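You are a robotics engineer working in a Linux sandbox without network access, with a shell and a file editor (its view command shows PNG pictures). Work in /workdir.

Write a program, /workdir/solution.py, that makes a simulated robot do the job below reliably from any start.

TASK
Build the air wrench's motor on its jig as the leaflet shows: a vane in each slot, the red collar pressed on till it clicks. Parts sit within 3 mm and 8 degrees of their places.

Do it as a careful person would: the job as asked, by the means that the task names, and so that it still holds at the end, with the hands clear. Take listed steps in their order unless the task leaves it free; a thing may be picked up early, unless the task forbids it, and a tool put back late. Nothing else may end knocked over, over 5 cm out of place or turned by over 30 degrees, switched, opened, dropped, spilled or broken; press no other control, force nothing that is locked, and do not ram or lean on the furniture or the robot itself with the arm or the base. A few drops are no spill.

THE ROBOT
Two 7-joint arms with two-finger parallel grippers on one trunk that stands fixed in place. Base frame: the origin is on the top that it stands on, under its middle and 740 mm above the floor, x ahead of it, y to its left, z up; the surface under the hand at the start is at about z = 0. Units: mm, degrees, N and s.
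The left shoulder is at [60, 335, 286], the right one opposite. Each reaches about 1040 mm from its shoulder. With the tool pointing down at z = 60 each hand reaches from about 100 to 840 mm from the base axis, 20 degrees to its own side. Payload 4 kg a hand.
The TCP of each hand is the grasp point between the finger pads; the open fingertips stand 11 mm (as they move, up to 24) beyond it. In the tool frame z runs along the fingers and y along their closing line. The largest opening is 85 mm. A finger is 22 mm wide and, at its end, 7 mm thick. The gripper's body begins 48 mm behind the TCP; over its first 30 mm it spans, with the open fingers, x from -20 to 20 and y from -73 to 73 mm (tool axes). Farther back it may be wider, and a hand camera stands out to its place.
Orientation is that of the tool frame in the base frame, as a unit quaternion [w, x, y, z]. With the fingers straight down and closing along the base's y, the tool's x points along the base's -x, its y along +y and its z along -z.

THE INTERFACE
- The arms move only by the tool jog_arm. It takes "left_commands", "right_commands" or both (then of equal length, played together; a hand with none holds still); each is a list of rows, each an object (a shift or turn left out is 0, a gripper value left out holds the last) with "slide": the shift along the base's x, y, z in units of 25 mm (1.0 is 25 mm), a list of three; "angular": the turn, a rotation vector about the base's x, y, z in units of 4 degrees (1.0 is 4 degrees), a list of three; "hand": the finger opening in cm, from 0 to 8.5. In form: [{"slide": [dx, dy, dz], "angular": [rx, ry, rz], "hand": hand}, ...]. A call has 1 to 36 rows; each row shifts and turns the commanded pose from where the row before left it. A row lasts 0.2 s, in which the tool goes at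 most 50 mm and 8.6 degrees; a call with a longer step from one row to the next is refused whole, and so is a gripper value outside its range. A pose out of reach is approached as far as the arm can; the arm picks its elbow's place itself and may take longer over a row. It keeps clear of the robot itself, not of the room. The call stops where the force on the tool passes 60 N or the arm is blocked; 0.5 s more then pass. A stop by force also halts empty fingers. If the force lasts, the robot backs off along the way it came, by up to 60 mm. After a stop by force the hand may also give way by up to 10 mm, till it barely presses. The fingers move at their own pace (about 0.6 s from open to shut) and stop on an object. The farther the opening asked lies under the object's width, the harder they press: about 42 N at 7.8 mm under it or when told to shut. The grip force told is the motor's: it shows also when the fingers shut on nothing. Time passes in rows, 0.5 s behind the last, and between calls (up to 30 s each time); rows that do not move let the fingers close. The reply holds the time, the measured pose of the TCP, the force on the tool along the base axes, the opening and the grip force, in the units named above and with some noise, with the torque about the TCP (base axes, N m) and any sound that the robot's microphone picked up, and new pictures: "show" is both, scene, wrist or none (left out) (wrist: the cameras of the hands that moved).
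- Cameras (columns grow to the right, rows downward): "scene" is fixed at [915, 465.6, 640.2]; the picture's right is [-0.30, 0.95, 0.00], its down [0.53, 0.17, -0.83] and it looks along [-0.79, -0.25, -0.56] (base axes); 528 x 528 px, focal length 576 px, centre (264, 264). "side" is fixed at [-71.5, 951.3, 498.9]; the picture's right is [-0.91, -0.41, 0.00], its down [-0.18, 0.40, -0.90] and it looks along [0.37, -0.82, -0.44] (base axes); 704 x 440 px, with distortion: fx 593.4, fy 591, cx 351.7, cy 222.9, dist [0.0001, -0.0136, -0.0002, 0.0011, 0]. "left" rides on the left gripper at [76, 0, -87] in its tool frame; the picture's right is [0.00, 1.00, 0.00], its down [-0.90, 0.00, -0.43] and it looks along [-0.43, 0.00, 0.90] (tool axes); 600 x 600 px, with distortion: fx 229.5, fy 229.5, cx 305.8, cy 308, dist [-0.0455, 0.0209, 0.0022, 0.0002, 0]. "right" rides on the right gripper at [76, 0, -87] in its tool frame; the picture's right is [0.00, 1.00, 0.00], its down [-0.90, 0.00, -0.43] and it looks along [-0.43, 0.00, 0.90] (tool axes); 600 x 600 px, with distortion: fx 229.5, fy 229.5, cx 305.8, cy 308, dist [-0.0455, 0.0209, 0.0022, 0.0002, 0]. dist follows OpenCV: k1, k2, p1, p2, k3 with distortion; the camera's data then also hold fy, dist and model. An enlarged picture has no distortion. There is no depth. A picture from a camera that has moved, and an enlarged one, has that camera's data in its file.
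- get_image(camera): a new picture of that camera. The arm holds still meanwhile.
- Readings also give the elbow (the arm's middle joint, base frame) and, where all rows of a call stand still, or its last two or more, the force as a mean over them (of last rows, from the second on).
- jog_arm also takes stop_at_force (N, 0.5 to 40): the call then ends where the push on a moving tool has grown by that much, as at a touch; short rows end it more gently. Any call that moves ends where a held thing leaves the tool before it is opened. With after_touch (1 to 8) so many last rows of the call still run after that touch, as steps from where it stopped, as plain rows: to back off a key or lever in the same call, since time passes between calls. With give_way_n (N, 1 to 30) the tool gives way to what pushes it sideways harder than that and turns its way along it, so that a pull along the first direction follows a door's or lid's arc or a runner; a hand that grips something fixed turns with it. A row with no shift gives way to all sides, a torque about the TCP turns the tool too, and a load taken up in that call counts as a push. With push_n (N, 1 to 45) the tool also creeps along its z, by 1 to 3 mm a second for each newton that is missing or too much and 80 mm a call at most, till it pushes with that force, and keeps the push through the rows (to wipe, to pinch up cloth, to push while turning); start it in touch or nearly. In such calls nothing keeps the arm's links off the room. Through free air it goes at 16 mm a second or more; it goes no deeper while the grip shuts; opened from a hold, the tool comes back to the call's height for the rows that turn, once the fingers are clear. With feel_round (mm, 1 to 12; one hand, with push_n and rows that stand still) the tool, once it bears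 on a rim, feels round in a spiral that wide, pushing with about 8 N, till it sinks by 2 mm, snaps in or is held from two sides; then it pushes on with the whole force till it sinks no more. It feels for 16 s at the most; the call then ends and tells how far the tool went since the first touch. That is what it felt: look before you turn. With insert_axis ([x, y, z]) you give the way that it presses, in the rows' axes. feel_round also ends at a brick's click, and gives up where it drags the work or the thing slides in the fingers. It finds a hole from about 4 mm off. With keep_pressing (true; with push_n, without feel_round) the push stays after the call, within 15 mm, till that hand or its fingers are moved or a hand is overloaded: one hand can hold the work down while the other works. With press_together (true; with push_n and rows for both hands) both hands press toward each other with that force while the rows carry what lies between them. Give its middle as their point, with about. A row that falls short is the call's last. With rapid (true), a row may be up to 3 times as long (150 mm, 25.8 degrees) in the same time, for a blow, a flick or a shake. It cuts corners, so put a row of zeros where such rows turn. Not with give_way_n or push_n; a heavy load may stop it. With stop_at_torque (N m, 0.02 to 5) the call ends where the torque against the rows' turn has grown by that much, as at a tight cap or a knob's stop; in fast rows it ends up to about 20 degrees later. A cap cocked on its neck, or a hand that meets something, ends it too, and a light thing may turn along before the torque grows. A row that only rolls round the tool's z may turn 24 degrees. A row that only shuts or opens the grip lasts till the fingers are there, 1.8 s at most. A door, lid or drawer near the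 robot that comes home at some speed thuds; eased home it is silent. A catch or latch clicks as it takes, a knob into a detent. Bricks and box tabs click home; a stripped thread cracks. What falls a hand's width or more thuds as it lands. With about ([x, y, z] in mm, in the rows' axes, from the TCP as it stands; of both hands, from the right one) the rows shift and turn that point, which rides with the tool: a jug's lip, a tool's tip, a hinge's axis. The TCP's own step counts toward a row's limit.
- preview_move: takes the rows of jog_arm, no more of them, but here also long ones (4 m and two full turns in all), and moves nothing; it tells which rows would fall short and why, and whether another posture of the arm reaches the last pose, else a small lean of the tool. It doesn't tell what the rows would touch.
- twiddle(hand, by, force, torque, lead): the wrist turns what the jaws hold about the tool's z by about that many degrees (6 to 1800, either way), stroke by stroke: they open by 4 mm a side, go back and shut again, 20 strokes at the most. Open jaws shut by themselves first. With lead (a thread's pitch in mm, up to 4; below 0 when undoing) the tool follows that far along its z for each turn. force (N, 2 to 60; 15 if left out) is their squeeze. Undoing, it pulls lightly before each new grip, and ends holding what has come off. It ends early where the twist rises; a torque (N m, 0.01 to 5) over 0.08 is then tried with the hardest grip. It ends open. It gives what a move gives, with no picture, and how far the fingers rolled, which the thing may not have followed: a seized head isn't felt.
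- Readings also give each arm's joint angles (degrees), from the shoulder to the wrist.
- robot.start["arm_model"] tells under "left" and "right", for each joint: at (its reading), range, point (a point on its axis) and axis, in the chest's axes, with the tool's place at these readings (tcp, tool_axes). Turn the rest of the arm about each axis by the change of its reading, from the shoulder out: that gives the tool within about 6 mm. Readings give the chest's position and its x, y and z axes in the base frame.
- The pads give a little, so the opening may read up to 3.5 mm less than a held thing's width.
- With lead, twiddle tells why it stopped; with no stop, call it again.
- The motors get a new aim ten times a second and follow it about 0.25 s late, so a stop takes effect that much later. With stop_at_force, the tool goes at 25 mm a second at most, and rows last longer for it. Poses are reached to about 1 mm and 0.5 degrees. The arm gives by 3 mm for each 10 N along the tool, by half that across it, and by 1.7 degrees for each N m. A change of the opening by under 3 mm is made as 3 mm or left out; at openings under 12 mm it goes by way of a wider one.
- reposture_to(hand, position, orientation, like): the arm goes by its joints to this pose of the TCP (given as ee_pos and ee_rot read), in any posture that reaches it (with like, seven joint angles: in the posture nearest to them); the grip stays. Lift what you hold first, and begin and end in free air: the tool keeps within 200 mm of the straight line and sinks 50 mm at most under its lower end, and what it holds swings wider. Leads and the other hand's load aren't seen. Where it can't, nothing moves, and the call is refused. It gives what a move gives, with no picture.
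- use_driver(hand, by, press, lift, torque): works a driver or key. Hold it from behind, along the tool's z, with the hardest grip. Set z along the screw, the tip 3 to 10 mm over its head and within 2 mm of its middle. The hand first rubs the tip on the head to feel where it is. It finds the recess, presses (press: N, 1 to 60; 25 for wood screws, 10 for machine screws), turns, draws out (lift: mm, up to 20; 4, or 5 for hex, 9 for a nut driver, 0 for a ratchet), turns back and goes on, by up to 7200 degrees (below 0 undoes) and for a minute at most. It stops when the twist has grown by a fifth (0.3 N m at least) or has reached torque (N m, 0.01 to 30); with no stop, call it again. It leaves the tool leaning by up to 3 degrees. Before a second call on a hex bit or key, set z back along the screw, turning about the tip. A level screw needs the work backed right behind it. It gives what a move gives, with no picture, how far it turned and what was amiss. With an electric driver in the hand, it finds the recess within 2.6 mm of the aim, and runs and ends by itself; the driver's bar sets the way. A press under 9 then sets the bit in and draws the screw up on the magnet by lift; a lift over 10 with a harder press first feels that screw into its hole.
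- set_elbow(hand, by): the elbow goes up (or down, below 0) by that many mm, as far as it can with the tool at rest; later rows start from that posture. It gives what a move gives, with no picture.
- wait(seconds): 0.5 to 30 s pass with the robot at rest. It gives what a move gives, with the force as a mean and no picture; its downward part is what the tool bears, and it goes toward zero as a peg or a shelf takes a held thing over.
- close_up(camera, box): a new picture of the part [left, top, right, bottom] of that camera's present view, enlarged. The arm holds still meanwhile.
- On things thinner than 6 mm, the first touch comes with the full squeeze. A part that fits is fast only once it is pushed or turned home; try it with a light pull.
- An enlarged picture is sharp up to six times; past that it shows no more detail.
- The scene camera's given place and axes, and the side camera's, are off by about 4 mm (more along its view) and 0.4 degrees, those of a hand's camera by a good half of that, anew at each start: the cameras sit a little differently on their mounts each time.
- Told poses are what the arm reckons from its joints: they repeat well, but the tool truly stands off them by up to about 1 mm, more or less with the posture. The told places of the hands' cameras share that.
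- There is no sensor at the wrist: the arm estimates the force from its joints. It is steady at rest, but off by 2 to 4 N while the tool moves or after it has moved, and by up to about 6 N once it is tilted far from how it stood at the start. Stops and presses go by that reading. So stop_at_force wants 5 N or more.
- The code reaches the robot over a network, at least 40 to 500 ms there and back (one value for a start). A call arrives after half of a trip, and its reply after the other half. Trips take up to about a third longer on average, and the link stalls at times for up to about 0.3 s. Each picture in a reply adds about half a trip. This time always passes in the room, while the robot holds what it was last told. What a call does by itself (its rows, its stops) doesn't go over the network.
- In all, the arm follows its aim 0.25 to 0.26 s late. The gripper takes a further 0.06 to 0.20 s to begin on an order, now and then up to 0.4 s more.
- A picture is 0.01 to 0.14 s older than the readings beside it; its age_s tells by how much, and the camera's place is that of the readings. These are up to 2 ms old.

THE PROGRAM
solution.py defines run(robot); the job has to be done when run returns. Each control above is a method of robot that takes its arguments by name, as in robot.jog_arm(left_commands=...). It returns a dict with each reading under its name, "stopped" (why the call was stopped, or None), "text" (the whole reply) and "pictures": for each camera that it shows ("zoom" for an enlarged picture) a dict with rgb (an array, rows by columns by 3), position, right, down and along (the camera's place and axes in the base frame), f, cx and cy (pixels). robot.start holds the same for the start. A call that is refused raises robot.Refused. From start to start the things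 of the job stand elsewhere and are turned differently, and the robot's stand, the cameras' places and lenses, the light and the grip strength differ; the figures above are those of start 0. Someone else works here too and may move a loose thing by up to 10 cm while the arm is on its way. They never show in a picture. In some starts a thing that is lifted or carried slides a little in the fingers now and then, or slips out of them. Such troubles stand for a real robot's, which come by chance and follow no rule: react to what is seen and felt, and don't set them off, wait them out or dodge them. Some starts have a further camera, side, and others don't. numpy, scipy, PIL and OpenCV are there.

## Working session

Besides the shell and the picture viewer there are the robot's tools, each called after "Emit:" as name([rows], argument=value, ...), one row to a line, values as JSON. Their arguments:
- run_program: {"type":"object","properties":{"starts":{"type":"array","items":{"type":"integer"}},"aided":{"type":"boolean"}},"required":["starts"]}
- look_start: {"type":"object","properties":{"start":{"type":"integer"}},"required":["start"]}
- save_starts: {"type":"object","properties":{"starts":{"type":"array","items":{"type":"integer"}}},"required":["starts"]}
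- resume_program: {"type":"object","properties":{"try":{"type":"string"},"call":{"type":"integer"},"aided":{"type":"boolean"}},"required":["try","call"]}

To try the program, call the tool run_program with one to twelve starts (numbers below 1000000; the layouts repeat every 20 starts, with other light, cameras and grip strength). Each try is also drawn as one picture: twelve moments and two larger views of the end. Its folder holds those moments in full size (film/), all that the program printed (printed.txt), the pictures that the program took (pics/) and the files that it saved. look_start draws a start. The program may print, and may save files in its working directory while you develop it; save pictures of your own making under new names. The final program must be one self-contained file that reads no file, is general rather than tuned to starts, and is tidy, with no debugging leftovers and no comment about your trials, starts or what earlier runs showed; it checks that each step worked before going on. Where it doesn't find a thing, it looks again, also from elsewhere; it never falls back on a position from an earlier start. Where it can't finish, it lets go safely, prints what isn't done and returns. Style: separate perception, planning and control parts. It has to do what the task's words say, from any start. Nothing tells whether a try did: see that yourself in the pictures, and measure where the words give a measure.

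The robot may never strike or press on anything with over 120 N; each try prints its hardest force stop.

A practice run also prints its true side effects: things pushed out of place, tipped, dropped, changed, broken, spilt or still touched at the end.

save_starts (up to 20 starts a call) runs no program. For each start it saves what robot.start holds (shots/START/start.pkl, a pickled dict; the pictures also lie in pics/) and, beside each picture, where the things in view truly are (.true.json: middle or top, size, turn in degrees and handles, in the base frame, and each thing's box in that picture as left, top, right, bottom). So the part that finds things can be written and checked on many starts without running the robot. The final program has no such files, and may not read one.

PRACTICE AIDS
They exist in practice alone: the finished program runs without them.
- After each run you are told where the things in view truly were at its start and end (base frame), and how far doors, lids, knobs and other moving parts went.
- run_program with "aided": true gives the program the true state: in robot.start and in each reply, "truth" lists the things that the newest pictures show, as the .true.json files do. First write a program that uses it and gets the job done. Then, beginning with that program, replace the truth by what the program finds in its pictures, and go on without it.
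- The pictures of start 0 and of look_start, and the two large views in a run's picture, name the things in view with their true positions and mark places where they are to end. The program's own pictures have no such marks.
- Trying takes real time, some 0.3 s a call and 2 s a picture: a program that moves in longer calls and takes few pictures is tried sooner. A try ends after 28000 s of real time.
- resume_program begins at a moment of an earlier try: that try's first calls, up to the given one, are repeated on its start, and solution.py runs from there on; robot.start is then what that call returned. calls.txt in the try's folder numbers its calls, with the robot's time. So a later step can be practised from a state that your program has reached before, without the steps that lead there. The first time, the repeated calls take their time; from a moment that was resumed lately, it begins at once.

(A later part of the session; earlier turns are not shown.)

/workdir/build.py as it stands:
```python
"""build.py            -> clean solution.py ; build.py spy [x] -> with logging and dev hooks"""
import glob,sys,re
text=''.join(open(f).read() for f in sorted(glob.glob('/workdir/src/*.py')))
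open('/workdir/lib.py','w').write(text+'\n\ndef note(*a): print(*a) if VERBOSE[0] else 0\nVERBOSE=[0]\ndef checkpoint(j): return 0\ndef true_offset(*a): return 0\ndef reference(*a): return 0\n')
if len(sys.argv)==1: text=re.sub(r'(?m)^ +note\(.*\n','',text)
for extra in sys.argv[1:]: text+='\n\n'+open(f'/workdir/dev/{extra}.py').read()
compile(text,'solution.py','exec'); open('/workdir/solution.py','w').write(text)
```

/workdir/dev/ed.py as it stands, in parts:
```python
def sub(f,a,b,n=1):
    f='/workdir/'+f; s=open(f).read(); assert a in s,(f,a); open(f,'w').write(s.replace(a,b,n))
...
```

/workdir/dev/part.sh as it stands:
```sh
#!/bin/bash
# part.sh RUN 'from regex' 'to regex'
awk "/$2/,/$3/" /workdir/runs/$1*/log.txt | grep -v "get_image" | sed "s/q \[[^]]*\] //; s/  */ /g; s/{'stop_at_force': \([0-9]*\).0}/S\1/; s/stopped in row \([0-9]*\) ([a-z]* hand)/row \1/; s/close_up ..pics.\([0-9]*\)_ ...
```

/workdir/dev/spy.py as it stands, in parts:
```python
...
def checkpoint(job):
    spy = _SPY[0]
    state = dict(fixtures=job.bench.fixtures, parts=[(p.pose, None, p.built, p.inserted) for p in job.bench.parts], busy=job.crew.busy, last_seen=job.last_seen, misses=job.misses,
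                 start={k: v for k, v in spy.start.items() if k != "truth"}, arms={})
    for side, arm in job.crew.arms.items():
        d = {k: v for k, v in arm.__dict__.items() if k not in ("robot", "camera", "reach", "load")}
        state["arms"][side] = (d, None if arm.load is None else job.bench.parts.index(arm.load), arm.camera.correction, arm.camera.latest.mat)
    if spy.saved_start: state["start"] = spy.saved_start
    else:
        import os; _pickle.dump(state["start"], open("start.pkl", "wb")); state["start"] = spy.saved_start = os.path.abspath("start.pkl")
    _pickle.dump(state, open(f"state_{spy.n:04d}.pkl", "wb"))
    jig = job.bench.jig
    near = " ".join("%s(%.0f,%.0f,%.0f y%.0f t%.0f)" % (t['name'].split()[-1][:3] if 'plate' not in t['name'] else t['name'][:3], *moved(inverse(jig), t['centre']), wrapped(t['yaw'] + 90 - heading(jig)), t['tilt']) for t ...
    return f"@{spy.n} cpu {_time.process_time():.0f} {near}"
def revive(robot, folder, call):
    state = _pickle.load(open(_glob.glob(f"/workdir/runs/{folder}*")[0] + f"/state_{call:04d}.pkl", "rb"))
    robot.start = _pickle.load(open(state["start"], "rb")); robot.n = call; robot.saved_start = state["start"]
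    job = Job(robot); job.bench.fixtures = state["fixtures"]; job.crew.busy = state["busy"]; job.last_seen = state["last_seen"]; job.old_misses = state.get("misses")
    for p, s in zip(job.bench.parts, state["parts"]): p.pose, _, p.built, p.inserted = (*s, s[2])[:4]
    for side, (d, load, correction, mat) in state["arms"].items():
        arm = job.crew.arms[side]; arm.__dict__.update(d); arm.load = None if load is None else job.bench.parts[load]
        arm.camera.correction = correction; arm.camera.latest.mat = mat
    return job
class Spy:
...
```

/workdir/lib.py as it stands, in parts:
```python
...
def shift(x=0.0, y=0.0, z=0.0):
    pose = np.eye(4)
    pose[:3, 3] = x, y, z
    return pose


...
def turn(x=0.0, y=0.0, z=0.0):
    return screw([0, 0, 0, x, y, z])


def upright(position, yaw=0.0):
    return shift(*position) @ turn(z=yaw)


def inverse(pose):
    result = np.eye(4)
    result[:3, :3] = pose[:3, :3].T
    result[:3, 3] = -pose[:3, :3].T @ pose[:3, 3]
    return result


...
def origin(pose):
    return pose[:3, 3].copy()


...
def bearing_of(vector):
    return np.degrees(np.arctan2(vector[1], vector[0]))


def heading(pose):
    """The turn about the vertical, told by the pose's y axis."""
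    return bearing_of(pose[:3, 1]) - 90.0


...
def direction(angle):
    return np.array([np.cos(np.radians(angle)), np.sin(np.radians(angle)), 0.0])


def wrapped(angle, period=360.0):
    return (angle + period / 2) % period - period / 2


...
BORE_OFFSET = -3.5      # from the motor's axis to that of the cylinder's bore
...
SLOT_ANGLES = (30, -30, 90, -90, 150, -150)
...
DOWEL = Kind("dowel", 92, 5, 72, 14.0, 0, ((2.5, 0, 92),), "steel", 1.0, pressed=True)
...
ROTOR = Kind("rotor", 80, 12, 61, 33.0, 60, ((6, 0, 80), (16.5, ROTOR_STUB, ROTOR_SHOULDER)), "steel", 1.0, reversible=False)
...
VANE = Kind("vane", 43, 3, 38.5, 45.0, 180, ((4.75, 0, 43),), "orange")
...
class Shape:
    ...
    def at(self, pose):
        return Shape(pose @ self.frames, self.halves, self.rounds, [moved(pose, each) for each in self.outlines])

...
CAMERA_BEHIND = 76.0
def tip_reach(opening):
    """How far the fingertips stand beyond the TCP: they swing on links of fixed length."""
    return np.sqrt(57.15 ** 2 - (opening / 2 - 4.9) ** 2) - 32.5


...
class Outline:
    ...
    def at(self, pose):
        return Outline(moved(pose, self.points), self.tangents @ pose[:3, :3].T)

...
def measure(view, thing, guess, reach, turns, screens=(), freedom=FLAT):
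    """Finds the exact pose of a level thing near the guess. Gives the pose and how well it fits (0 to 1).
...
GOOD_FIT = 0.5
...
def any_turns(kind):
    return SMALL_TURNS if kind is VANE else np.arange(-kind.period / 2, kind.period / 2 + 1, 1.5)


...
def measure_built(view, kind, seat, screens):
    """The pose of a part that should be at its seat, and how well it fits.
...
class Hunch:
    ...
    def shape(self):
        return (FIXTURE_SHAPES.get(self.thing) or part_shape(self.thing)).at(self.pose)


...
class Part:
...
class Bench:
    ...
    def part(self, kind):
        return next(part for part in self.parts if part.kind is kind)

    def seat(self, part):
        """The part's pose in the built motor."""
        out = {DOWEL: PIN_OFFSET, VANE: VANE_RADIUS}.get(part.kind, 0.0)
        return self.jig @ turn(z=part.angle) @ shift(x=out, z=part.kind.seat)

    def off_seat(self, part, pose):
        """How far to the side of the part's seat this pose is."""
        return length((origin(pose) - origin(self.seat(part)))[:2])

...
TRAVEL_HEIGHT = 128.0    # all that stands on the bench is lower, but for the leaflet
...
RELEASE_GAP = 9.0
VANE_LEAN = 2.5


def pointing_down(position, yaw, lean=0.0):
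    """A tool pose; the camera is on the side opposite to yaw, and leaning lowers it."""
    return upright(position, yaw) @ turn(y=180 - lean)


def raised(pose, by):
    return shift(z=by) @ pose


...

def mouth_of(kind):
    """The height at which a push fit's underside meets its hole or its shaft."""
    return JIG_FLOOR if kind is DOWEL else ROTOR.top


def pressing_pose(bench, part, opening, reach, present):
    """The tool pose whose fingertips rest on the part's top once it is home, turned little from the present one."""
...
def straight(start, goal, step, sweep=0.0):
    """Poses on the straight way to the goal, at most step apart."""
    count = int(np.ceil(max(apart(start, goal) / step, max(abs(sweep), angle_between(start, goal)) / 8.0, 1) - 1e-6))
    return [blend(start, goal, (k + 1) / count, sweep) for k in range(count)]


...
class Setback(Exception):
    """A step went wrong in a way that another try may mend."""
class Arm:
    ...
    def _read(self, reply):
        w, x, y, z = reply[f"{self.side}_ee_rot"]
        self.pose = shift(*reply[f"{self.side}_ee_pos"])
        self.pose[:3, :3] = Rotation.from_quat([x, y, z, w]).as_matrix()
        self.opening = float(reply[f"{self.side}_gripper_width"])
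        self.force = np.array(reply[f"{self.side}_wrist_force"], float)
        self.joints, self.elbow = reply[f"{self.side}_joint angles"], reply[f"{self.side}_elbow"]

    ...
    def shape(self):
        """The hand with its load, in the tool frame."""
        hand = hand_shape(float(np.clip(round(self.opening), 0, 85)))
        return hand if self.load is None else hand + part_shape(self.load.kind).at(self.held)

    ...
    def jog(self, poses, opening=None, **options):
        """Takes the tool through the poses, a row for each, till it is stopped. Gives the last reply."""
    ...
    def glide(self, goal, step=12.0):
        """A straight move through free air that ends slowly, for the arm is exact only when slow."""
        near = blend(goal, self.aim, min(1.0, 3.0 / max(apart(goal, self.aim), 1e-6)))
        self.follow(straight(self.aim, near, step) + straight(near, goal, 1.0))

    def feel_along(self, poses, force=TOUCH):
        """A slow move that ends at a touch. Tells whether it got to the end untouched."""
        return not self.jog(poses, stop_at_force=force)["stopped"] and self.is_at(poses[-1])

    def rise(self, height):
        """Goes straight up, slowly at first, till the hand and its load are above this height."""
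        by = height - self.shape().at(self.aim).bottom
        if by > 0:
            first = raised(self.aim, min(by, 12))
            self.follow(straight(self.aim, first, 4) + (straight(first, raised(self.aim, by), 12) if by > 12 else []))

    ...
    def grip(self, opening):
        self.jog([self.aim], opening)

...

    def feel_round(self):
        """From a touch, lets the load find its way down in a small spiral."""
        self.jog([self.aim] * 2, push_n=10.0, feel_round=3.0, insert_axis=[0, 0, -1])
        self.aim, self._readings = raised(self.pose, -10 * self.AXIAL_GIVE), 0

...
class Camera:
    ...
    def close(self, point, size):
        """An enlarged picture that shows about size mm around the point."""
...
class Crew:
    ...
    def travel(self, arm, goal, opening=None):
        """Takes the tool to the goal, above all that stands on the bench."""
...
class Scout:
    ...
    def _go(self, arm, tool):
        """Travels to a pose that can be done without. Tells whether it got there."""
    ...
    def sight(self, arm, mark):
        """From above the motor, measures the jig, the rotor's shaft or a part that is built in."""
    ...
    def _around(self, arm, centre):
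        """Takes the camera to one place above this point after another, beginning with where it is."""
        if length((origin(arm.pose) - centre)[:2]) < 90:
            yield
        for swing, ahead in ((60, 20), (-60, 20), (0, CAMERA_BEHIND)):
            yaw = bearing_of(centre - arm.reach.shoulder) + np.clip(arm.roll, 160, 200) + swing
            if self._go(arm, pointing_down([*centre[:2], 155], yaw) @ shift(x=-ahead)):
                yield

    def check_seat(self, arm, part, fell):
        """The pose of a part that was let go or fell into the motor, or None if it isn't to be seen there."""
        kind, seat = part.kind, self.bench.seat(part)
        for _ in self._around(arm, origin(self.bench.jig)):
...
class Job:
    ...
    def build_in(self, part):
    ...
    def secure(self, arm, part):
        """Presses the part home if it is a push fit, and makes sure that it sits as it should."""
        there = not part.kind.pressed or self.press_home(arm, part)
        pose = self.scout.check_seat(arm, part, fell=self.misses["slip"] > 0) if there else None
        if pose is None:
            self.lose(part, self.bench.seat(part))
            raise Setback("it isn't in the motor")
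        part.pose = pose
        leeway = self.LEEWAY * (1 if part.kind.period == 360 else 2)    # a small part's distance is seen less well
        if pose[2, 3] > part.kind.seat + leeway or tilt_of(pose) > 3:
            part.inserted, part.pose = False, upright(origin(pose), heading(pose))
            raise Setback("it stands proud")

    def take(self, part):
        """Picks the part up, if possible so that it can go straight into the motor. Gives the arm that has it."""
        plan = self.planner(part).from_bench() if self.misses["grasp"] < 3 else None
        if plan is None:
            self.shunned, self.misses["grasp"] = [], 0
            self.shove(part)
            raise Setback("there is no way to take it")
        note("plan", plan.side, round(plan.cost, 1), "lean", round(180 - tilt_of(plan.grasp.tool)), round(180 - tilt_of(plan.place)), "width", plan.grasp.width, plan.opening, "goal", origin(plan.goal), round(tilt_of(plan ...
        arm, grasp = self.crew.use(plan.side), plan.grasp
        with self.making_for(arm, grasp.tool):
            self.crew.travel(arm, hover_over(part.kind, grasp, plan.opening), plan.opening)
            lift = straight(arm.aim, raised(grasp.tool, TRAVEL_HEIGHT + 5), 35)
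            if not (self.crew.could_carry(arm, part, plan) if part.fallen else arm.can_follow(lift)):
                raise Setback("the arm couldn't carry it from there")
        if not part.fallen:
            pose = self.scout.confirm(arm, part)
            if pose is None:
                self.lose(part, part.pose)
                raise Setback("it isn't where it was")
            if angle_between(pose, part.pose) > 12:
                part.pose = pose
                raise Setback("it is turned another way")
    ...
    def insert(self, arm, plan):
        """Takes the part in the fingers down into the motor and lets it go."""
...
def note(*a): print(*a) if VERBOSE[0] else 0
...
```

```bash
cd /workdir && grep -h "^== " runs/050_start1/log.txt runs/050_start3/log.txt | cut -c1-40 | tr '\n' ';'; cat > dev/y.py <<'E'
def look(job, arm, by, tag):
    tool = pointing_down([*origin(job.bench.jig)[:2], 160], heading(arm.aim)) @ shift(x=-CAMERA_BEHIND + 10)
    arm.glide(tool, 20)
    rotor = job.bench.part(ROTOR); seat = job.bench.seat(rotor)
    view = arm.camera.close(origin(job.bench.jig) + [0, 0, 89], 70)
    pose, fit = measure(view, ROTOR, seat @ turn(z=by), 3, any_turns(ROTOR), [arm.shape().at(arm.pose)])
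    got = wrapped(heading(pose) - heading(seat))
    outs = []
    for p in job.bench.parts:
        if p.kind is VANE and p.built:
            s = pose @ inverse(seat) @ job.bench.seat(p)
            q, f = measure_built(view, VANE, s, [arm.shape().at(arm.pose)])
            outs.append("%d: %.1f%s" % (p.angle, origin(inverse(s) @ q)[0], "" if f > .7 else "?"))
    print(tag, "rotor %.1f" % got, outs, view.source[0][-12:])

def spin(job, arm, now, to):
    centre = origin(job.bench.jig)
    mid = heading(job.bench.jig) + (0 if abs(wrapped(heading(arm.aim) - heading(job.bench.jig))) < 90 else 180)
    yaw = mid - (to - now) / 2
    job.crew.travel(arm, pointing_down([*centre[:2], 150], yaw), 24)
    shaft = job.scout.sight(arm, "shaft")
    tool = pointing_down([*origin(shaft)[:2], ROTOR.top - 9 + tip_reach(12)], yaw)
    arm.glide(raised(tool, 14)); arm.feel_along(straight(arm.aim, tool, 2)); arm.grip(0)
    n = int(abs(to - now) / 2)
    r = arm.jog([turn_about(tool, (to - now) * (k + 1) / n) for k in range(n)], stop_at_torque=0.15)
    print("  turned", round(wrapped(heading(arm.pose) - yaw), 1), r[f"{arm.side}_ft_torque"], arm.force, r["stopped"])
    arm.grip(24); arm.rise(TRAVEL_HEIGHT)

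def turn_about(tool, by): return pointing_down(origin(tool), heading(tool) + by)

def run(robot):
    global gates
    folder, call, extra = open("/workdir/dev/at.txt").read().split(None, 2); extra, turns = eval(extra)
    job = revive(Spy(robot), folder, int(call))
    plain = gates
    def gates(bench, part, goal, marks):
        way = plain(bench, part, goal, marks)
        if extra.get(part.angle): way[1] = shift(*(extra[part.angle] * direction(heading(bench.jig) + part.angle))) @ upright(origin(way[1]), heading(way[1]))
        return way
    for p in [p for p in job.bench.parts if p.kind is VANE and not p.built and p.angle in extra]:
        job.build_in(p)
    arm = job.crew.arms[job.crew.busy]
    look(job, arm, 0, "start"); now = 0
    for to in turns:
        spin(job, arm, now, to); now = to
        look(job, arm, to, f"at {to}")
E
python3 build.py spy y
```

```text
== dowel 0.0 @62 cpu 10 ;== bronze end plate 0.0 @104 cpu 12 dow(;== rotor 30 @135 cpu 14 dow(23,-0,60 y-3;== rotor 30 @139 cpu 14 dow(23,-0,60 y-3;== cylinder 0.0 @166 cpu 15 dow(23,0,60 ;== vane 30 @201 cpu 18 dow(23,-1,60 y-31;== vane -30 @225 cpu 19 dow(23,-1,60 y-3;== vane 90 @251 cpu 20 dow(24,1,60 y-30 ;== vane -90 @280 cpu 21 dow(24,1,60 y-30;== vane 150 @305 cpu 22 dow(24,1,60 y-30;== vane -150 @331 cpu 23 dow(24,1,60 y-3;== alloy end plate 0.0 @357 cpu 24 dow(2;== bearing 0.0 @392 cpu 25 dow(23,0,60 y;== collar 0.0 @432 cpu 27 dow(23,0,60 y-;== dowel 0.0 @60 cpu 10 ;== bronze end plate 0.0 @94 cpu 11 dow(2;== rotor 30 @126 cpu 13 dow(23,-1,60 y-0;== cylinder 0.0 @149 cpu 15 dow(23,-1,60;== vane 30 @188 cpu 17 dow(24,-1,60 y-0 ;== vane -30 @213 cpu 18 dow(24,-2,60 y-0;== vane 90 @237 cpu 19 dow(24,-2,60 y-0 ;== vane -90 @270 cpu 20 dow(23,-2,60 y-0;== vane 150 @295 cpu 21 dow(23,-2,60 y-0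;== vane -150 @323 cpu 22 dow(23,-2,60 y-;== alloy end plate 0.0 @349 cpu 23 dow(2;== bearing 0.0 @382 cpu 25 dow(24,-1,60 ;== collar 0.0 @424 cpu 27 dow(24,-1,60 y;
```

```bash
cd /workdir && echo '050_start1 251 ({90:2.8,-90:0,150:3.7,-150:0},[-30,0,-45,-90,-45,0])' > dev/at.txt
```

```text
(no output)
```

Emit:
resume_program(try="050_start1", call=251, aided=true)

```text
start 1: the program ran to its end; ended at 665 s after 180 calls; force stops 0; side effects: none; picture: runs/051_start1/film.png
truly, at the start (base frame, mm): long dowel middle [365.0, 310.0, 54.0], turned -90.0 degrees; bronze end plate middle [158.0, 142.0, 8.0], turned 23.0 degrees; slotted rotor middle [206.0, 450.0, 40.0], turned -36.0 degrees; motor cylinder middle [424.0, 164.0, 24.0], turned -157.0 degrees; fibre vane middle [250.0, 40.0, 30.0], turned -90.0 degrees; fibre vane middle [250.0, 10.0, 30.0], turned -90.0 degrees; fibre vane middle [250.0, -20.0, 30.0], turned -90.0 degrees; fibre vane middle [250.0, -50.0, 30.0], turned -90.0 degrees; fibre vane middle [250.0, -80.0, 30.0], turned -90.0 degrees; fibre vane middle [250.0, -110.0, 30.0], turned -90.0 degrees; alloy end plate middle [290.0, -256.0, 6.0], turned 174.0 degrees; rotor bearing middle [369.0, -10.0, 4.0], turned 85.0 degrees; snap collar middle [97.0, -42.0, 5.0], turned 149.0 degrees; leaflet middle [591.0, 134.0, 133.0], turned -86.0 degrees
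truly, at the end (base frame, mm): long dowel middle [319.0, 161.0, 60.0], turned -120.0 degrees; bronze end plate middle [295.0, 160.0, 38.0], turned -88.0 degrees; slotted rotor middle [295.0, 160.0, 73.0], turned -139.0 degrees; motor cylinder middle [296.0, 160.0, 66.0], turned -87.0 degrees; fibre vane middle [307.0, 156.0, 67.0], turned 156.0 degrees; fibre vane middle [298.0, 145.0, 67.0], turned -87.0 degrees; fibre vane middle [305.0, 168.0, 67.0], turned -146.0 degrees; fibre vane middle [283.0, 150.0, 67.0], turned 28.0 degrees; fibre vane middle [293.0, 174.0, 67.0], turned -86.0 degrees; fibre vane middle [282.0, 165.0, 67.0], turned -26.0 degrees; alloy end plate middle [290.0, -256.0, 6.0], turned 174.0 degrees; rotor bearing middle [369.0, -10.0, 4.0], turned 85.0 degrees; snap collar middle [97.0, -42.0, 5.0], turned 149.0 degrees; leaflet middle [591.0, 134.0, 133.0], turned -86.0 degrees
start rotor 0.8 ['30: 0.1', '-30: 0.3', '90: 2.8', '-90: 0.2', '150: 4.5', '-150: -0.4'] 404_zoom.png
  turned -30.2 [-0.12, -0.06, -0.03] [-0.9  0.4 -1.1] None
at -30 rotor -30.6 ['30: 1.2', '-30: 0.7', '90: 2.1', '-90: 0.4', '150: 5.2', '-150: -0.1'] 416_zoom.png
  turned 8.6 [0.27, -0.31, 0.11] [-3.  -1.2 -0.9] stopped in row 5 (right hand): the torque grew by the amount asked; the commanded pose is now the measured one
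at 0 rotor -20.6 ['30: 1.2', '-30: 0.8', '90: 2.1', '-90: 0.6', '150: 5.3', '-150: 0.0'] 429_zoom.png
  turned -45.0 [0.11, -0.24, 0.02] [-1.3 -0.9  0.1] None
at -45 rotor -66.3 ['30: 1.2', '-30: 1.3', '90: 1.0', '-90: 1.4', '150: 3.2', '-150: 0.7'] 441_zoom.png
  turned -45.0 [0.08, -0.14, 0.13] [-0.6 -1.6  0.4] None
at -90 rotor -111.3 ['30: 2.2', '-30: 2.5', '90: 1.4', '-90: 2.6', '150: 1.7', '-150: 1.6'] 454_zoom.png
  turned 17.4 [-0.16, -0.03, 0.06] [-0.4  0.6  0.5] stopped in row 9 (right hand): the torque grew by the amount asked; the commanded pose is now the measured one
at -45 rotor -32.7 ['30: 1.2', '-30: 2.5', '90: 1.7', '-90: 3.0', '150: 1.7', '-150: 3.1'] 467_zoom.png
  turned 44.9 [-0.11, -0.16, 0.03] [-1.3 -0.2  0.7] None
at 0 rotor 10.9 ['30: 1.1', '-30: 0.9', '90: 2.3', '-90: 3.4', '150: 2.7', '-150: 4.7'] 479_zoom.png
```

```bash
cd /workdir; python3 - <<'E'
s=open('dev/y.py').read()
a=s.index('def spin'); b=s.index('def turn_about')
s=s[:a]+'''def spin(job, arm, now, to):
    centre = origin(job.bench.jig); yaw = heading(arm.aim)
    job.crew.travel(arm, pointing_down([*centre[:2], 150], yaw), 22)
    shaft = job.scout.sight(arm, "shaft")
    tool = pointing_down([*origin(shaft)[:2], ROTOR.top - 5.5 + tip_reach(12)], yaw)
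    arm.glide(raised(tool, 10)); arm.feel_along(straight(arm.aim, tool, 2))
    r = arm.robot.twiddle(hand=arm.side, by=float(now - to), force=15.0)
    arm._read(r); arm.aim = arm.pose
    print("  twiddled", [l for l in r["text"].split("\\n") if not l.startswith(("left_", "right_", "chest"))], origin(arm.pose) - origin(tool), wrapped(heading(arm.pose) - yaw))
    arm.rise(TRAVEL_HEIGHT)

'''+s[b:]
open('dev/y.py','w').write(s)
E
python3 build.py spy y; echo '050_start1 251 ({90:2.8,150:3.7},[-120,0,180,120,0])' > dev/at.txt
```

```text
(no output)
```

Emit:
resume_program(try="050_start1", call=251, aided=true)

```text
start 1: the program ran to its end; ended at 605 s after 108 calls; force stops 0; side effects: none; picture: runs/052_start1/film.png
truly, at the start (base frame, mm): long dowel middle [365.0, 310.0, 54.0], turned -90.0 degrees; bronze end plate middle [158.0, 142.0, 8.0], turned 23.0 degrees; slotted rotor middle [206.0, 450.0, 40.0], turned -36.0 degrees; motor cylinder middle [424.0, 164.0, 24.0], turned -157.0 degrees; fibre vane middle [250.0, 40.0, 30.0], turned -90.0 degrees; fibre vane middle [250.0, 10.0, 30.0], turned -90.0 degrees; fibre vane middle [250.0, -20.0, 30.0], turned -90.0 degrees; fibre vane middle [250.0, -50.0, 30.0], turned -90.0 degrees; fibre vane middle [250.0, -80.0, 30.0], turned -90.0 degrees; fibre vane middle [250.0, -110.0, 30.0], turned -90.0 degrees; alloy end plate middle [290.0, -256.0, 6.0], turned 174.0 degrees; rotor bearing middle [369.0, -10.0, 4.0], turned 85.0 degrees; snap collar middle [97.0, -42.0, 5.0], turned 149.0 degrees; leaflet middle [591.0, 134.0, 133.0], turned -86.0 degrees
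truly, at the end (base frame, mm): long dowel middle [318.0, 161.0, 60.0], turned -120.0 degrees; bronze end plate middle [295.0, 160.0, 38.0], turned -87.0 degrees; slotted rotor middle [295.0, 159.0, 73.0], turned -87.0 degrees; motor cylinder middle [295.0, 159.0, 66.0], turned -85.0 degrees; fibre vane middle [289.0, 176.0, 67.0], turned 30.0 degrees; fibre vane middle [306.0, 153.0, 67.0], turned -21.0 degrees; fibre vane middle [282.0, 172.0, 67.0], turned -113.0 degrees; fibre vane middle [250.0, -50.0, 30.0], turned -90.0 degrees; fibre vane middle [280.0, 166.0, 67.0], turned -17.0 degrees; fibre vane middle [250.0, -110.0, 30.0], turned -90.0 degrees; alloy end plate middle [290.0, -256.0, 6.0], turned 174.0 degrees; rotor bearing middle [369.0, -10.0, 4.0], turned 85.0 degrees; snap collar middle [97.0, -42.0, 5.0], turned 149.0 degrees; leaflet middle [591.0, 134.0, 133.0], turned -86.0 degrees
start rotor 1.0 ['30: 0.2', '-30: 0.2', '90: 3.1', '150: 3.7'] 350_zoom.png
  twiddled ['t: 495.4', 'fingers rolled: 120.0', 'strokes: 2'] [-0.31 -0.54 -0.64] -119.89084207640539
at -120 rotor -118.2 ['30: 1.6', '-30: 2.2', '90: 1.5', '150: 1.7'] 361_zoom.png
  twiddled ['t: 514.0', 'fingers rolled: -120.0', 'strokes: 2'] [-1.09 -0.36 -0.34] 119.71341808096292
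at 0 rotor 2.3 ['30: 1.3', '-30: 1.3', '90: 2.6', '150: 4.0'] 372_zoom.png
  twiddled ['t: 564.0', 'fingers rolled: -180.0', 'strokes: 5'] [ 0.82 -0.16 -0.74] 69.39855333037124
at 180 rotor -176.3 ['30: 6.4', '-30: 3.8', '90: -0.9?', '150: 1.1'] 383_zoom.png
  twiddled ['t: 583.0', 'fingers rolled: 60.0', 'strokes: 1'] [ 0.13 -0.12 -0.34] -59.97425217270978
at 120 rotor 123.8 ['30: -0.8?', '-30: 2.9', '90: -0.7?', '150: 2.9'] 394_zoom.png
  twiddled ['t: 601.2', 'fingers rolled: 120.0', 'strokes: 2'] [ 0.41 -0.56 -0.24] -120.147363360438
at 0 rotor 3.4 ['30: -0.8?', '-30: 1.0', '90: -0.9', '150: 5.2'] 405_zoom.png
```

```bash
cd /workdir && cat runs/052*/printed.txt | cut -c1-420
```

```text
start rotor 1.0 ['30: 0.2', '-30: 0.2', '90: 3.1', '150: 3.7'] 350_zoom.png
  twiddled ['t: 495.4', 'fingers rolled: 120.0', 'strokes: 2'] [-0.31 -0.54 -0.64] -119.89084207640539
at -120 rotor -118.2 ['30: 1.6', '-30: 2.2', '90: 1.5', '150: 1.7'] 361_zoom.png
  twiddled ['t: 514.0', 'fingers rolled: -120.0', 'strokes: 2'] [-1.09 -0.36 -0.34] 119.71341808096292
at 0 rotor 2.3 ['30: 1.3', '-30: 1.3', '90: 2.6', '150: 4.0'] 372_zoom.png
  twiddled ['t: 564.0', 'fingers rolled: -180.0', 'strokes: 5'] [ 0.82 -0.16 -0.74] 69.39855333037124
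at 180 rotor -176.3 ['30: 6.4', '-30: 3.8', '90: -0.9?', '150: 1.1'] 383_zoom.png
  twiddled ['t: 583.0', 'fingers rolled: 60.0', 'strokes: 1'] [ 0.13 -0.12 -0.34] -59.97425217270978
at 120 rotor 123.8 ['30: -0.8?', '-30: 2.9', '90: -0.7?', '150: 2.9'] 394_zoom.png
  twiddled ['t: 601.2', 'fingers rolled: 120.0', 'strokes: 2'] [ 0.41 -0.56 -0.24] -120.147363360438
at 0 rotor 3.4 ['30: -0.8?', '-30: 1.0', '90: -0.9', '150: 5.2'] 405_zoom.png
```

```bash
cd /workdir; cat src/30_room.py; grep -n "SLOT_ANGLES\|\.angle" src/*
```

```text
# ======================================================================================
# Planning: the room that things take
# ======================================================================================

POLE_SHAPE = post(52, 0, 70) + box((-114, 74), (-32, 32), (0, 110)) + post(34, 0, 900)
ARM_BASE_SHAPE = post(58, 0, 360)
LEAFLET_SPAN = (-LEAFLET_WIDTH / 2 - 12, LEAFLET_WIDTH / 2 + 12)
LEAFLET_SHAPE = (box((-12, 60), LEAFLET_SPAN, (0, 340)).at(turn(y=np.degrees(np.arctan2(LEAFLET_DEPTH, LEAFLET_HEIGHT))))
                 + box((70, LEAFLET_DEPTH + 12), LEAFLET_SPAN, (0, 100)))    # the sheet and its prop
WALL_SHAPE = box((0, 100), (-900, 900), (0, 415))


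def bolt_heads(x, y, top, radius):
    return joined([post(radius, 0, top).at(shift(i * x, j * y)) for i in (-1, 1) for j in (-1, 1)])


BOLT_SHAPES = {"jig": bolt_heads(35, 45, 13.2, 4.8), "rack": bolt_heads(16.3, 94.5, 7, 3.2), "stand": bolt_heads(22.1, 56.1, 8.8, 3.4)}
FIXTURE_SHAPES = {
    "jig": box((-44, 44), (-54, 54), (0, 10)) + post(36.2, 0, JIG_RIM),
    "rack": box((-22, 22), (-100, 100), (0, 5)) + box((-12, 12), (-90, 90), (0, RACK_TOP)),
    "stand": box((-28, 28), (-62, 62), (0, 6.5)) + box((-18, 18), (-50, 50), (0, STAND_TOP)),
}


@dataclass(eq=False)
class Part:
    kind: Kind
    angle: float = 0.0          # its turn in the built motor
    pose: np.ndarray = None     # None while it isn't known where it is
    inserted: bool = False      # it has been let go into the motor
    built: bool = False         # it has been found to sit right there

    @property
    def fallen(self):
        return tilt_of(self.pose) > 3


class Bench:
    """What is known about the things on the bench."""

    def __init__(self, shoulders):
        self.fixtures = {}
        self.parts = ([Part(kind) for kind in (DOWEL, BRONZE)] + [Part(ROTOR, SLOT_ANGLES[0]), Part(CYLINDER)]
                      + [Part(VANE, angle) for angle in SLOT_ANGLES] + [Part(kind) for kind in (ALLOY, BEARING, COLLAR)])
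        self.robot = [POLE_SHAPE] + [ARM_BASE_SHAPE.at(shift(x, y)) for x, y, _ in shoulders]

    @property
    def jig(self):
        return self.fixtures["jig"]

    def part(self, kind):
        return next(part for part in self.parts if part.kind is kind)

    def seat(self, part):
        """The part's pose in the built motor."""
        out = {DOWEL: PIN_OFFSET, VANE: VANE_RADIUS}.get(part.kind, 0.0)
        return self.jig @ turn(z=part.angle) @ shift(x=out, z=part.kind.seat)

    def off_seat(self, part, pose):
        """How far to the side of the part's seat this pose is."""
        return length((origin(pose) - origin(self.seat(part)))[:2])

    def enter(self, thing, pose):
        """Notes where a thing has been found."""
        if thing not in FIXTURE_SHAPES:
            next(part for part in self.parts if part.kind is thing and part.pose is None).pose = pose
            return
        self.fixtures[thing] = pose
        kind, pockets = {"rack": (VANE, RACK_POCKETS), "stand": (DOWEL, (STAND_POCKET,))}.get(thing, (None, ()))
        poses = sorted((pose @ shift(y=y, z=POCKET_FLOOR) @ turn(z=90) for y in pockets), key=lambda each: apart(each, self.jig))
        for part, pocket in zip([part for part in self.parts if part.kind is kind], poses):
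            part.pose = pocket

    def motor(self, without=None):
        """The shapes of the parts that are built in and stick out."""
        return [part_shape(part.kind).at(self.seat(part)) for part in self.parts
                if part.built and part is not without and part.kind is not VANE]

    def surroundings(self):
        """The shapes of the robot's trunk, the leaflet and the wall behind it."""
        if "leaflet" not in self.fixtures:
            return self.robot
        leaflet = self.fixtures["leaflet"]
        wall = upright(origin(leaflet @ shift(x=LEAFLET_DEPTH)), heading(self.jig))
        return self.robot + [LEAFLET_SHAPE.at(leaflet), WALL_SHAPE.at(wall)]

    def holders(self):
        """The shapes of the jig, the rack and the stand."""
        return [shape.at(self.fixtures[name]) for name, shape in FIXTURE_SHAPES.items() if name in self.fixtures]

    def things(self, without=None):
        """The shapes of all that stands on the bench; those of loose parts with some room to spare."""
        return self.surroundings() + self.holders() + self.motor(without) + [
            part_shape(part.kind, 2.5).at(part.pose) for part in self.parts
            if part is not without and not part.built and part.pose is not None]

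    def scenery(self):
        """All the known shapes, each with the colour that it shows; small things come with a seam around them."""
        seen = [(shape.at(self.fixtures[name] @ shift(z=0.5)), "steel") for name, shape in BOLT_SHAPES.items() if name in self.fixtures]
        seen += [(shape, "dull") for shape in self.holders()]
        seen += [(post(5.5, 0, JIG_RIM + 0.5).at(self.jig @ shift(x=PIN_OFFSET)), "any")]
        seen += [(part_shape(part.kind, 1.5 * (part.kind is VANE)).at(part.pose), part.kind.colour)
                 for part in self.parts if part.pose is not None]
        return seen + [(shape, "any") for shape in self.surroundings()]
src/10_head.py:107:SLOT_ANGLES = (30, -30, 90, -90, 150, -150)
src/30_room.py:45:        self.parts = ([Part(kind) for kind in (DOWEL, BRONZE)] + [Part(ROTOR, SLOT_ANGLES[0]), Part(CYLINDER)]
src/30_room.py:46:                      + [Part(VANE, angle) for angle in SLOT_ANGLES] + [Part(kind) for kind in (ALLOY, BEARING, COLLAR)])
src/30_room.py:59:        return self.jig @ turn(z=part.angle) @ shift(x=out, z=part.kind.seat)
src/31_plans.py:350:        wanted = heading(bench.jig) + part.angle
src/31_plans.py:352:        room, lean = (0.0, 0.0) if abs(part.angle) < 60 else (0.3, VANE_LEAN)
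src/42_job.py:31:            note("==", part.kind.name, part.angle, checkpoint(self))
```

```bash
cd /workdir && sed -n 1,22p src/31_plans.py && python3 - <<'E'
import sys; sys.path.insert(0,'dev')
from ed import *
sub('src/10_head.py','SLOT_ANGLES = (30, -30, 90, -90, 150, -150)','SLOT_ANGLES = (150, -150, 90, -90, 30, -30)    # from the dowel, in the order in which they are filled')
sub('src/30_room.py','Part(ROTOR, SLOT_ANGLES[0])','Part(ROTOR, SLOT_ANGLES[0] % ROTOR.period)')
sub('src/30_room.py','''    def motor(self, without=None):''','''    def turn_rotor(self, by):
        """Notes that the rotor has taken its vanes round by a whole number of slots."""
        vanes = [part for part in self.parts if part.kind is VANE]
        filled = [wrapped(vane.angle + by) for vane in vanes if vane.inserted]
        for vane, angle in zip(vanes, filled + [angle for angle in SLOT_ANGLES if angle not in filled]):
            vane.angle = angle
            vane.pose = self.seat(vane) if vane.inserted else vane.pose

    def motor(self, without=None):''')
sub('src/31_plans.py','''def mouth_of(kind):''','''def bedding_turn(vanes):
    """The turn of the rotor that leaves the vanes well enough in; vanes tells for each slot angle how far one stands out.

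    The bore pushes them in on the dowel's side, but elsewhere they work outward as the rotor turns.
    """
    def standing_out(angle, out, by):
        course = [out]
        for turned in range(5, abs(by) + 1, 5):
            room = 0.5 - BORE_OFFSET * (1 - direction(angle + np.sign(by) * turned)[0])
            course.append(min(course[-1] + 5 * VANE_CREEP, room))
        return course[-1] if max(course) < 5.8 or not by else np.inf    # any farther, and it would leave its slot

    def cost(by):
        worst = max(standing_out(angle, out, by) for angle, out in vanes.items())
        return max(worst, 2.2) + 0.3 * bool(by) + 0.002 * abs(by)

    return min(range(-180, 181, ROTOR.period), key=cost)


def mouth_of(kind):''')
sub('src/31_plans.py','VANE_LEAN = 2.5\n','VANE_LEAN = 2.5\nVANE_CREEP = 0.022    # mm for each degree that the rotor turns\n')
sub('src/40_arm.py','''    def feel_round(self):''','''    def twiddle(self, by):
        """Turns what stands between the fingers about the vertical, and lets it go. Gives how far it went."""
        reply = self.robot.twiddle(hand=self.side, by=-float(by))
        self._read(reply)
        self.aim, self._readings = self.pose, 1
        return -float(reply["fingers rolled"])

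    def feel_round(self):''')
sub('src/41_scout.py','''        for swing, ahead in ((60, 20), (-60, 20), (0, CAMERA_BEHIND)):
            yaw = bearing_of(centre - arm.reach.shoulder) + np.clip(arm.roll, 160, 200) + swing
            if self._go(arm, pointing_down([*centre[:2], 155], yaw) @ shift(x=-ahead)):
                yield
''','''        for swing, ahead in ((60, 20), (-60, 20), (0, CAMERA_BEHIND)):
            if self._go_over(arm, centre, swing, ahead):
                yield

    def _go_over(self, arm, centre, swing, ahead):
        yaw = bearing_of(centre - arm.reach.shoulder) + np.clip(arm.roll, 160, 200) + swing
        return self._go(arm, pointing_down([*centre[:2], 155], yaw) @ shift(x=-ahead))
''')
open('src/41_scout.py','a').write('''
    def check_vanes(self, arm):
        """For the angle of each filled slot, how far the vane stands out of it, as seen from straight above."""
        if not any(self._go_over(arm, origin(self.bench.jig), swing, CAMERA_BEHIND) for swing in (0, 60, -60)):
            raise Setback("can't look down into the rotor")
        play = self.sight(arm, ROTOR) @ inverse(self.bench.seat(self.bench.part(ROTOR)))
        view, vanes = arm.camera.close(origin(self.bench.jig) + [0, 0, VANE.top], 70), {}
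        for vane in (part for part in self.bench.parts if part.kind is VANE and part.inserted):
            seat = play @ self.bench.seat(vane)
            pose, fit = measure_built(view, VANE, seat, [arm.shape().at(arm.pose)])
            if fit < GOOD_FIT:
                raise Setback("can't see every vane in its slot")
            vanes[vane.angle] = (inverse(seat) @ pose)[0, 3]
        note("vanes", {angle: round(float(out), 1) for angle, out in vanes.items()}, "rotor", heading(play))
        return vanes
''')
sub('src/42_job.py','''            raise Setback("it stands proud")
''','''            raise Setback("it stands proud")
        if part.kind is VANE and self.bench.off_seat(part, pose) > self.LEEWAY and self.misses["bedding"] < 2:
            self.misses["bedding"] += 1
            self.bed_vanes(arm)

    def bed_vanes(self, arm):
        """If a vane stands too far out of its slot, turns the rotor by its shaft till the bore has pushed it in."""
        by = bedding_turn(self.scout.check_vanes(arm))
        if not by:
            return
        tool = pressing_pose(self.bench, self.bench.part(ROTOR), ROTOR.width, arm.reach, arm.aim)
        tool = raised(tool, DOWEL.top + 1.5 - ROTOR.top)
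        self.crew.travel(arm, raised(tool, 20), ROTOR.width + RELEASE_GAP)
        tool[:2, 3] = self.scout.sight(arm, "shaft")[:2, 3]
        arm.glide(raised(tool, 9))
        turned = arm.twiddle(by) if arm.feel_along(straight(arm.aim, tool, 2)) else 0.0
        if abs(wrapped(turned, ROTOR.period)) >= 6:    # it has stuck between two slots
            turned += arm.twiddle(-np.fmod(turned, ROTOR.period))
        note("bedded", by, turned)
        self.bench.turn_rotor(ROTOR.period * round(turned / ROTOR.period))
        arm.rise(TRAVEL_HEIGHT)
        self.scout.check_vanes(arm)
''')
E
cat > dev/y.py <<'E'
def run(robot):
    global gates
    folder, call, extra = open("/workdir/dev/at.txt").read().split(None, 2); extra = eval(extra)
    job = revive(Spy(robot), folder, int(call))
    plain = gates
    vanes = [p for p in job.bench.parts if p.kind is VANE]
    def gates(bench, part, goal, marks):
        way = plain(bench, part, goal, marks); e = min(extra[vanes.index(part)], {30: 0, 90: 2.8, 150: 5}[abs(part.angle)])
        if e: way[1] = shift(*(e * direction(heading(bench.jig) + part.angle))) @ upright(origin(way[1]), heading(way[1]))
        return way
    for p in vanes[:len(extra)]: job.build_in(p)
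    print(job.scout.check_vanes(job.crew.arms[job.crew.busy]))
E
sed -i 's/(p.pose, None, p.built, p.inserted)/(p.pose, p.angle, p.built, p.inserted)/; s/p.pose, _, p.built, p.inserted = (\*s, s\[2\])\[:4\]/p.pose, a, p.built, p.inserted = (*s, s[2])[:4]; p.angle = p.angle if a is None else a/' dev/spy.py
python3 build.py spy y; echo '050_start1 201 [3.5,3.5,2.8,2.8,0,0]' > dev/at.txt
python3 -c "
from lib import *
for v in ({150:2.5},{150:2.8},{150:4},{150:5.5},{150:.7,-150:3.5},{150:.7,-150:.7,90:3.2},{150:2,-150:2,90:3.2},{150:.7,-150:.7,90:.5,-90:3.3}): print(v,bedding_turn(v))"
```

```text
# ======================================================================================
# Planning: reach, grasps and routes
# ======================================================================================

TRAVEL_HEIGHT = 128.0    # all that stands on the bench is lower, but for the leaflet
HOVER = 14.0             # from a part's top to the fingertips, for the last look at it
APPROACH_GAPS = (14.0, 6.0)    # how much wider than a part the fingers come down around it
RELEASE_GAP = 9.0
VANE_LEAN = 2.5


def pointing_down(position, yaw, lean=0.0):
    """A tool pose; the camera is on the side opposite to yaw, and leaning lowers it."""
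    return upright(position, yaw) @ turn(y=180 - lean)


def raised(pose, by):
    return shift(z=by) @ pose


{150: 2.5} 0
{150: 2.8} -120
{150: 4} -120
{150: 5.5} 0
{150: 0.7, -150: 3.5} -180
{150: 0.7, -150: 0.7, 90: 3.2} -60
{150: 2, -150: 2, 90: 3.2} -180
{150: 0.7, -150: 0.7, 90: 0.5, -90: 3.3} 60
```

Emit:
resume_program(try="050_start1", call=201, aided=true)

```text
start 1: the program ran to its end; ended at 609 s after 199 calls; force stops 0; side effects: none; picture: runs/053_start1/film.png
truly, at the start (base frame, mm): long dowel middle [365.0, 310.0, 54.0], turned -90.0 degrees; bronze end plate middle [158.0, 142.0, 8.0], turned 23.0 degrees; slotted rotor middle [206.0, 450.0, 40.0], turned -36.0 degrees; motor cylinder middle [424.0, 164.0, 24.0], turned -157.0 degrees; fibre vane middle [250.0, 40.0, 30.0], turned -90.0 degrees; fibre vane middle [250.0, 10.0, 30.0], turned -90.0 degrees; fibre vane middle [250.0, -20.0, 30.0], turned -90.0 degrees; fibre vane middle [250.0, -50.0, 30.0], turned -90.0 degrees; fibre vane middle [250.0, -80.0, 30.0], turned -90.0 degrees; fibre vane middle [250.0, -110.0, 30.0], turned -90.0 degrees; alloy end plate middle [290.0, -256.0, 6.0], turned 174.0 degrees; rotor bearing middle [369.0, -10.0, 4.0], turned 85.0 degrees; snap collar middle [97.0, -42.0, 5.0], turned 149.0 degrees; leaflet middle [591.0, 134.0, 133.0], turned -86.0 degrees
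truly, at the end (base frame, mm): long dowel middle [319.0, 161.0, 60.0], turned -121.0 degrees; bronze end plate middle [295.0, 160.0, 38.0], turned -88.0 degrees; slotted rotor middle [295.0, 159.0, 73.0], turned 30.0 degrees; motor cylinder middle [296.0, 160.0, 66.0], turned -87.0 degrees; fibre vane middle [296.0, 145.0, 67.0], turned 97.0 degrees; fibre vane middle [306.0, 166.0, 67.0], turned -144.0 degrees; fibre vane middle [282.0, 167.0, 67.0], turned -27.0 degrees; fibre vane middle [283.0, 152.0, 67.0], turned 30.0 degrees; fibre vane middle [295.0, 171.0, 67.0], turned -85.0 degrees; fibre vane middle [306.0, 154.0, 67.0], turned 150.0 degrees; alloy end plate middle [290.0, -256.0, 6.0], turned 174.0 degrees; rotor bearing middle [369.0, -10.0, 4.0], turned 85.0 degrees; snap collar middle [97.0, -42.0, 5.0], turned 149.0 degrees; leaflet middle [591.0, 134.0, 133.0], turned -86.0 degrees
{-90.0: np.float64(2.645705500799579), 30.0: np.float64(1.1800736850622116), 150: np.float64(3.2439448389110908), -150: np.float64(2.886434694370166), 90: np.float64(0.189135889571304), -30: np.float64(0.24971167377185566)}
```

```bash
cd /workdir && grep -h "^==\|^vanes\|^bedded\|^seat\|^plan\|SETB" runs/053*/log.txt | sed 's/ cpu.*//' | cut -c1-150
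```

```text
== vane 150 @201
plan right 8.0 lean 0 0 width 3 17.0 goal [285.17 165.68  51.8 ] 0
seat [4.67 0.5  0.  ] [ 0.    0.   -1.68] fit 1.0 colours 1.0
vanes {150: 3.8} rotor 0.37
bedded -120 -120.0
vanes {30.0: 0.9} rotor -0.39
== vane 150 @246
plan right 6.0 lean 0 0 width 3 17.0 goal [285.17 165.68  51.8 ] 0
seat [4.61 0.14 0.  ] [0.   0.   0.81] fit 1.0 colours 1.0
vanes {30.0: 0.9, 150: 3.8} rotor -0.31
bedded -120 -120.0
vanes {-90.0: 2.6, 30.0: 1.1} rotor 0.39
== vane 150 @286
plan right 6.0 lean 0 0 width 3 17.0 goal [285.17 165.68  51.8 ] 0
seat [3.89 0.45 0.  ] [0.   0.   5.76] fit 1.0 colours 1.0
vanes {-90.0: 2.6, 30.0: 1.1, 150: 3.2} rotor 0.51
== vane -150 @315
plan right 7.5 lean 0 0 width 3 17.0 goal [285.15 154.08  51.8 ] 0
seat [ 3.94 -0.09  0.  ] [0.   0.   2.16] fit 1.0 colours 1.0
vanes {-90.0: 2.7, 30.0: 1.1, 150: 3.2, -150: 2.9} rotor 0.46
== vane 90 @345
plan right 6.5 lean 0 0 width 3 17.0 goal [295.22 171.47  51.8 ] 0
seat [0.03 0.22 0.  ] [0.   0.   7.14] fit 1.0 colours 1.0
== vane -30 @370
plan right 41.5 lean 0 0 width 3 17.0 goal [305.25 154.06  70.  ] 0
seat [ 0.92 -0.11  0.  ] [ 0.   0.  -0.1] fit 1.0 colours 1.0
vanes {-90.0: 2.6, 30.0: 1.2, 150: 3.2, -150: 2.9, 90: 0.2, -30: 0.2} rotor 0.55
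```

```bash
cd /workdir; W=230 dev/part.sh 050_start1 '== rotor' 'confirm' | head -9; echo; W=170 dev/part.sh 050_start4 '== cyl' '== vane' | grep -v '^ #.* w [0-9.]* $\|set_elbow' | sed 's/ cpu.*//' | head -40; echo;  W=170 dev/part.sh 050_start8 '== vane 150 @338' '== vane -150' | grep -v '^ #.* w [0-9.]* $\|set_elbow' | sed 's/ cpu.*cyl([^)]*)//' | head -40
```

```text
== rotor 30 @135 cpu 14 dow(23,-0,60 y-30 t0) bro(0,-0,38 y-0 t0)
plan right 12.8 lean 20 20 width 12 26.0 goal [294.89 160.21 33. ] 0
 #137 t214.8 r n13 2.6 [209.2, 440.3, 146.9] F [-1.8, 0.5, -0.3] g 0.1 w 26.4 
 #138 t215.7 r n1 [209.1, 442.3, 124.3] F [-1.2, 1.3, 2.6] g 0.0 w 26.4 
 #139 t216.8 r n2 [207.9, 439.1, 116.7] F [-1.5, 3.0, 1.3] g 0.1 w 26.4 
SETBACK the right arm didn't get through: out of reach
== rotor 30 @139 cpu 14 dow(23,-0,60 y-30 t0) bro(0,-0,38 y-0 t0)
plan left 13.4 lean 10 10 width 12 26.0 goal [294.89 160.21 33. ] 0
 #141 t225.2 r n36 [392.2, -427.5, 194.4] F [-0.4, -0.1, -0.6] g 0.0 w 26.4 

== cylinder 0.0 @151
plan right 12.9 lean 10 10 width 58 72.0 goal [194.85 109.82 42. ] 0
 #157 pic 187
confirm [ 91.5 126.1 47. ] 78.7 was [ 88.71 122.15 0. ] -101.3 fit 0.16 colours 0.0
SETBACK it isn't where it was
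== cylinder 0.0 @157
hunches [('cylin', 0.53, 71.0, 187.0), ('cylin', 0.3, 237.0, 241.0)]
 #162 pic 192
recognise cylinder 0.53 [ 70.63 187. 0. ] [ 70.23 187.45 0. ] -101 fit 0.84 colours 0.65
suspects []
plan right 16.2 lean 20 20 width 58 72.0 goal [194.85 109.82 42. ] 0
 #167 pic 197
confirm [ 69.83 187.74 0. ] -101.21 was [ 70.23 187.45 0. ] -100.77 fit 0.96 colours 1.0
ref None
 #176 pic 208
 #178 pic 210
hold [-10.68 0.81 46.15] moved [-0.81 0.81 -0.06] [-0.06 -1.58 -2.31] fit 0.75 true ([-0.9, -0.2, 0.6], 1) tilt 1.82
 #179 pic 211
mark plate [ 0.04 -0.84 0. ] 0.0 fit 1.0
 #180 pic 212
mark rotor [-0.63 -0.88 0. ] 0.09 fit 0.51
 #181 pic 213
mark dowel [-6.12 2.42 0. ] 0.0 fit 0.33
SETBACK can't see the dowel in its place
== cylinder 0.0 @181
 #184 pic 216
 #186 pic 218
hold [-9.54 0.52 46.99] moved [ 1.14 -0.29 0.84] [-0.09 2.22 1.35] fit 0.76 true ([-1.0, -0.0, -0.5], 2) tilt 2.35
 #187 pic 219
mark plate [ 0.2 -0.93 0. ] 0.0 fit 0.55
 #188 pic 220
mark rotor [-0.58 -1.17 0. ] -0.05 fit 0.64
 #189 pic 221
mark dowel [-6.34 3.4 0. ] 0.0 fit 0.38
SETBACK can't see the dowel in its place
== cylinder 0.0 @189
 #192 pic 224
 #194 pic 227
hold [-10.99 0.59 47.08] moved [-1.46 0.06 0.1 ] [ 0.1 -1.19 -0.87] fit 0.98 true ([0.1, 0.0, -0.4], 1) tilt 1.28
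 #195 pic 228

== vane 150 @338 van(11,7,67 y-62 t0) van(11,-5,67 y59 t0) van(1,13,67 y1 t0) van(2,-
 #343 pic 386
seat [-0.38 -0.09 0. ] [0. 0. 1.21] fit 0.96 colours 0.83
== vane -150 @343 van(11,7,67 y-62 t0) van(11,-5,67 y59 t0) van(1,13,67 y1 t0) van(2,
```

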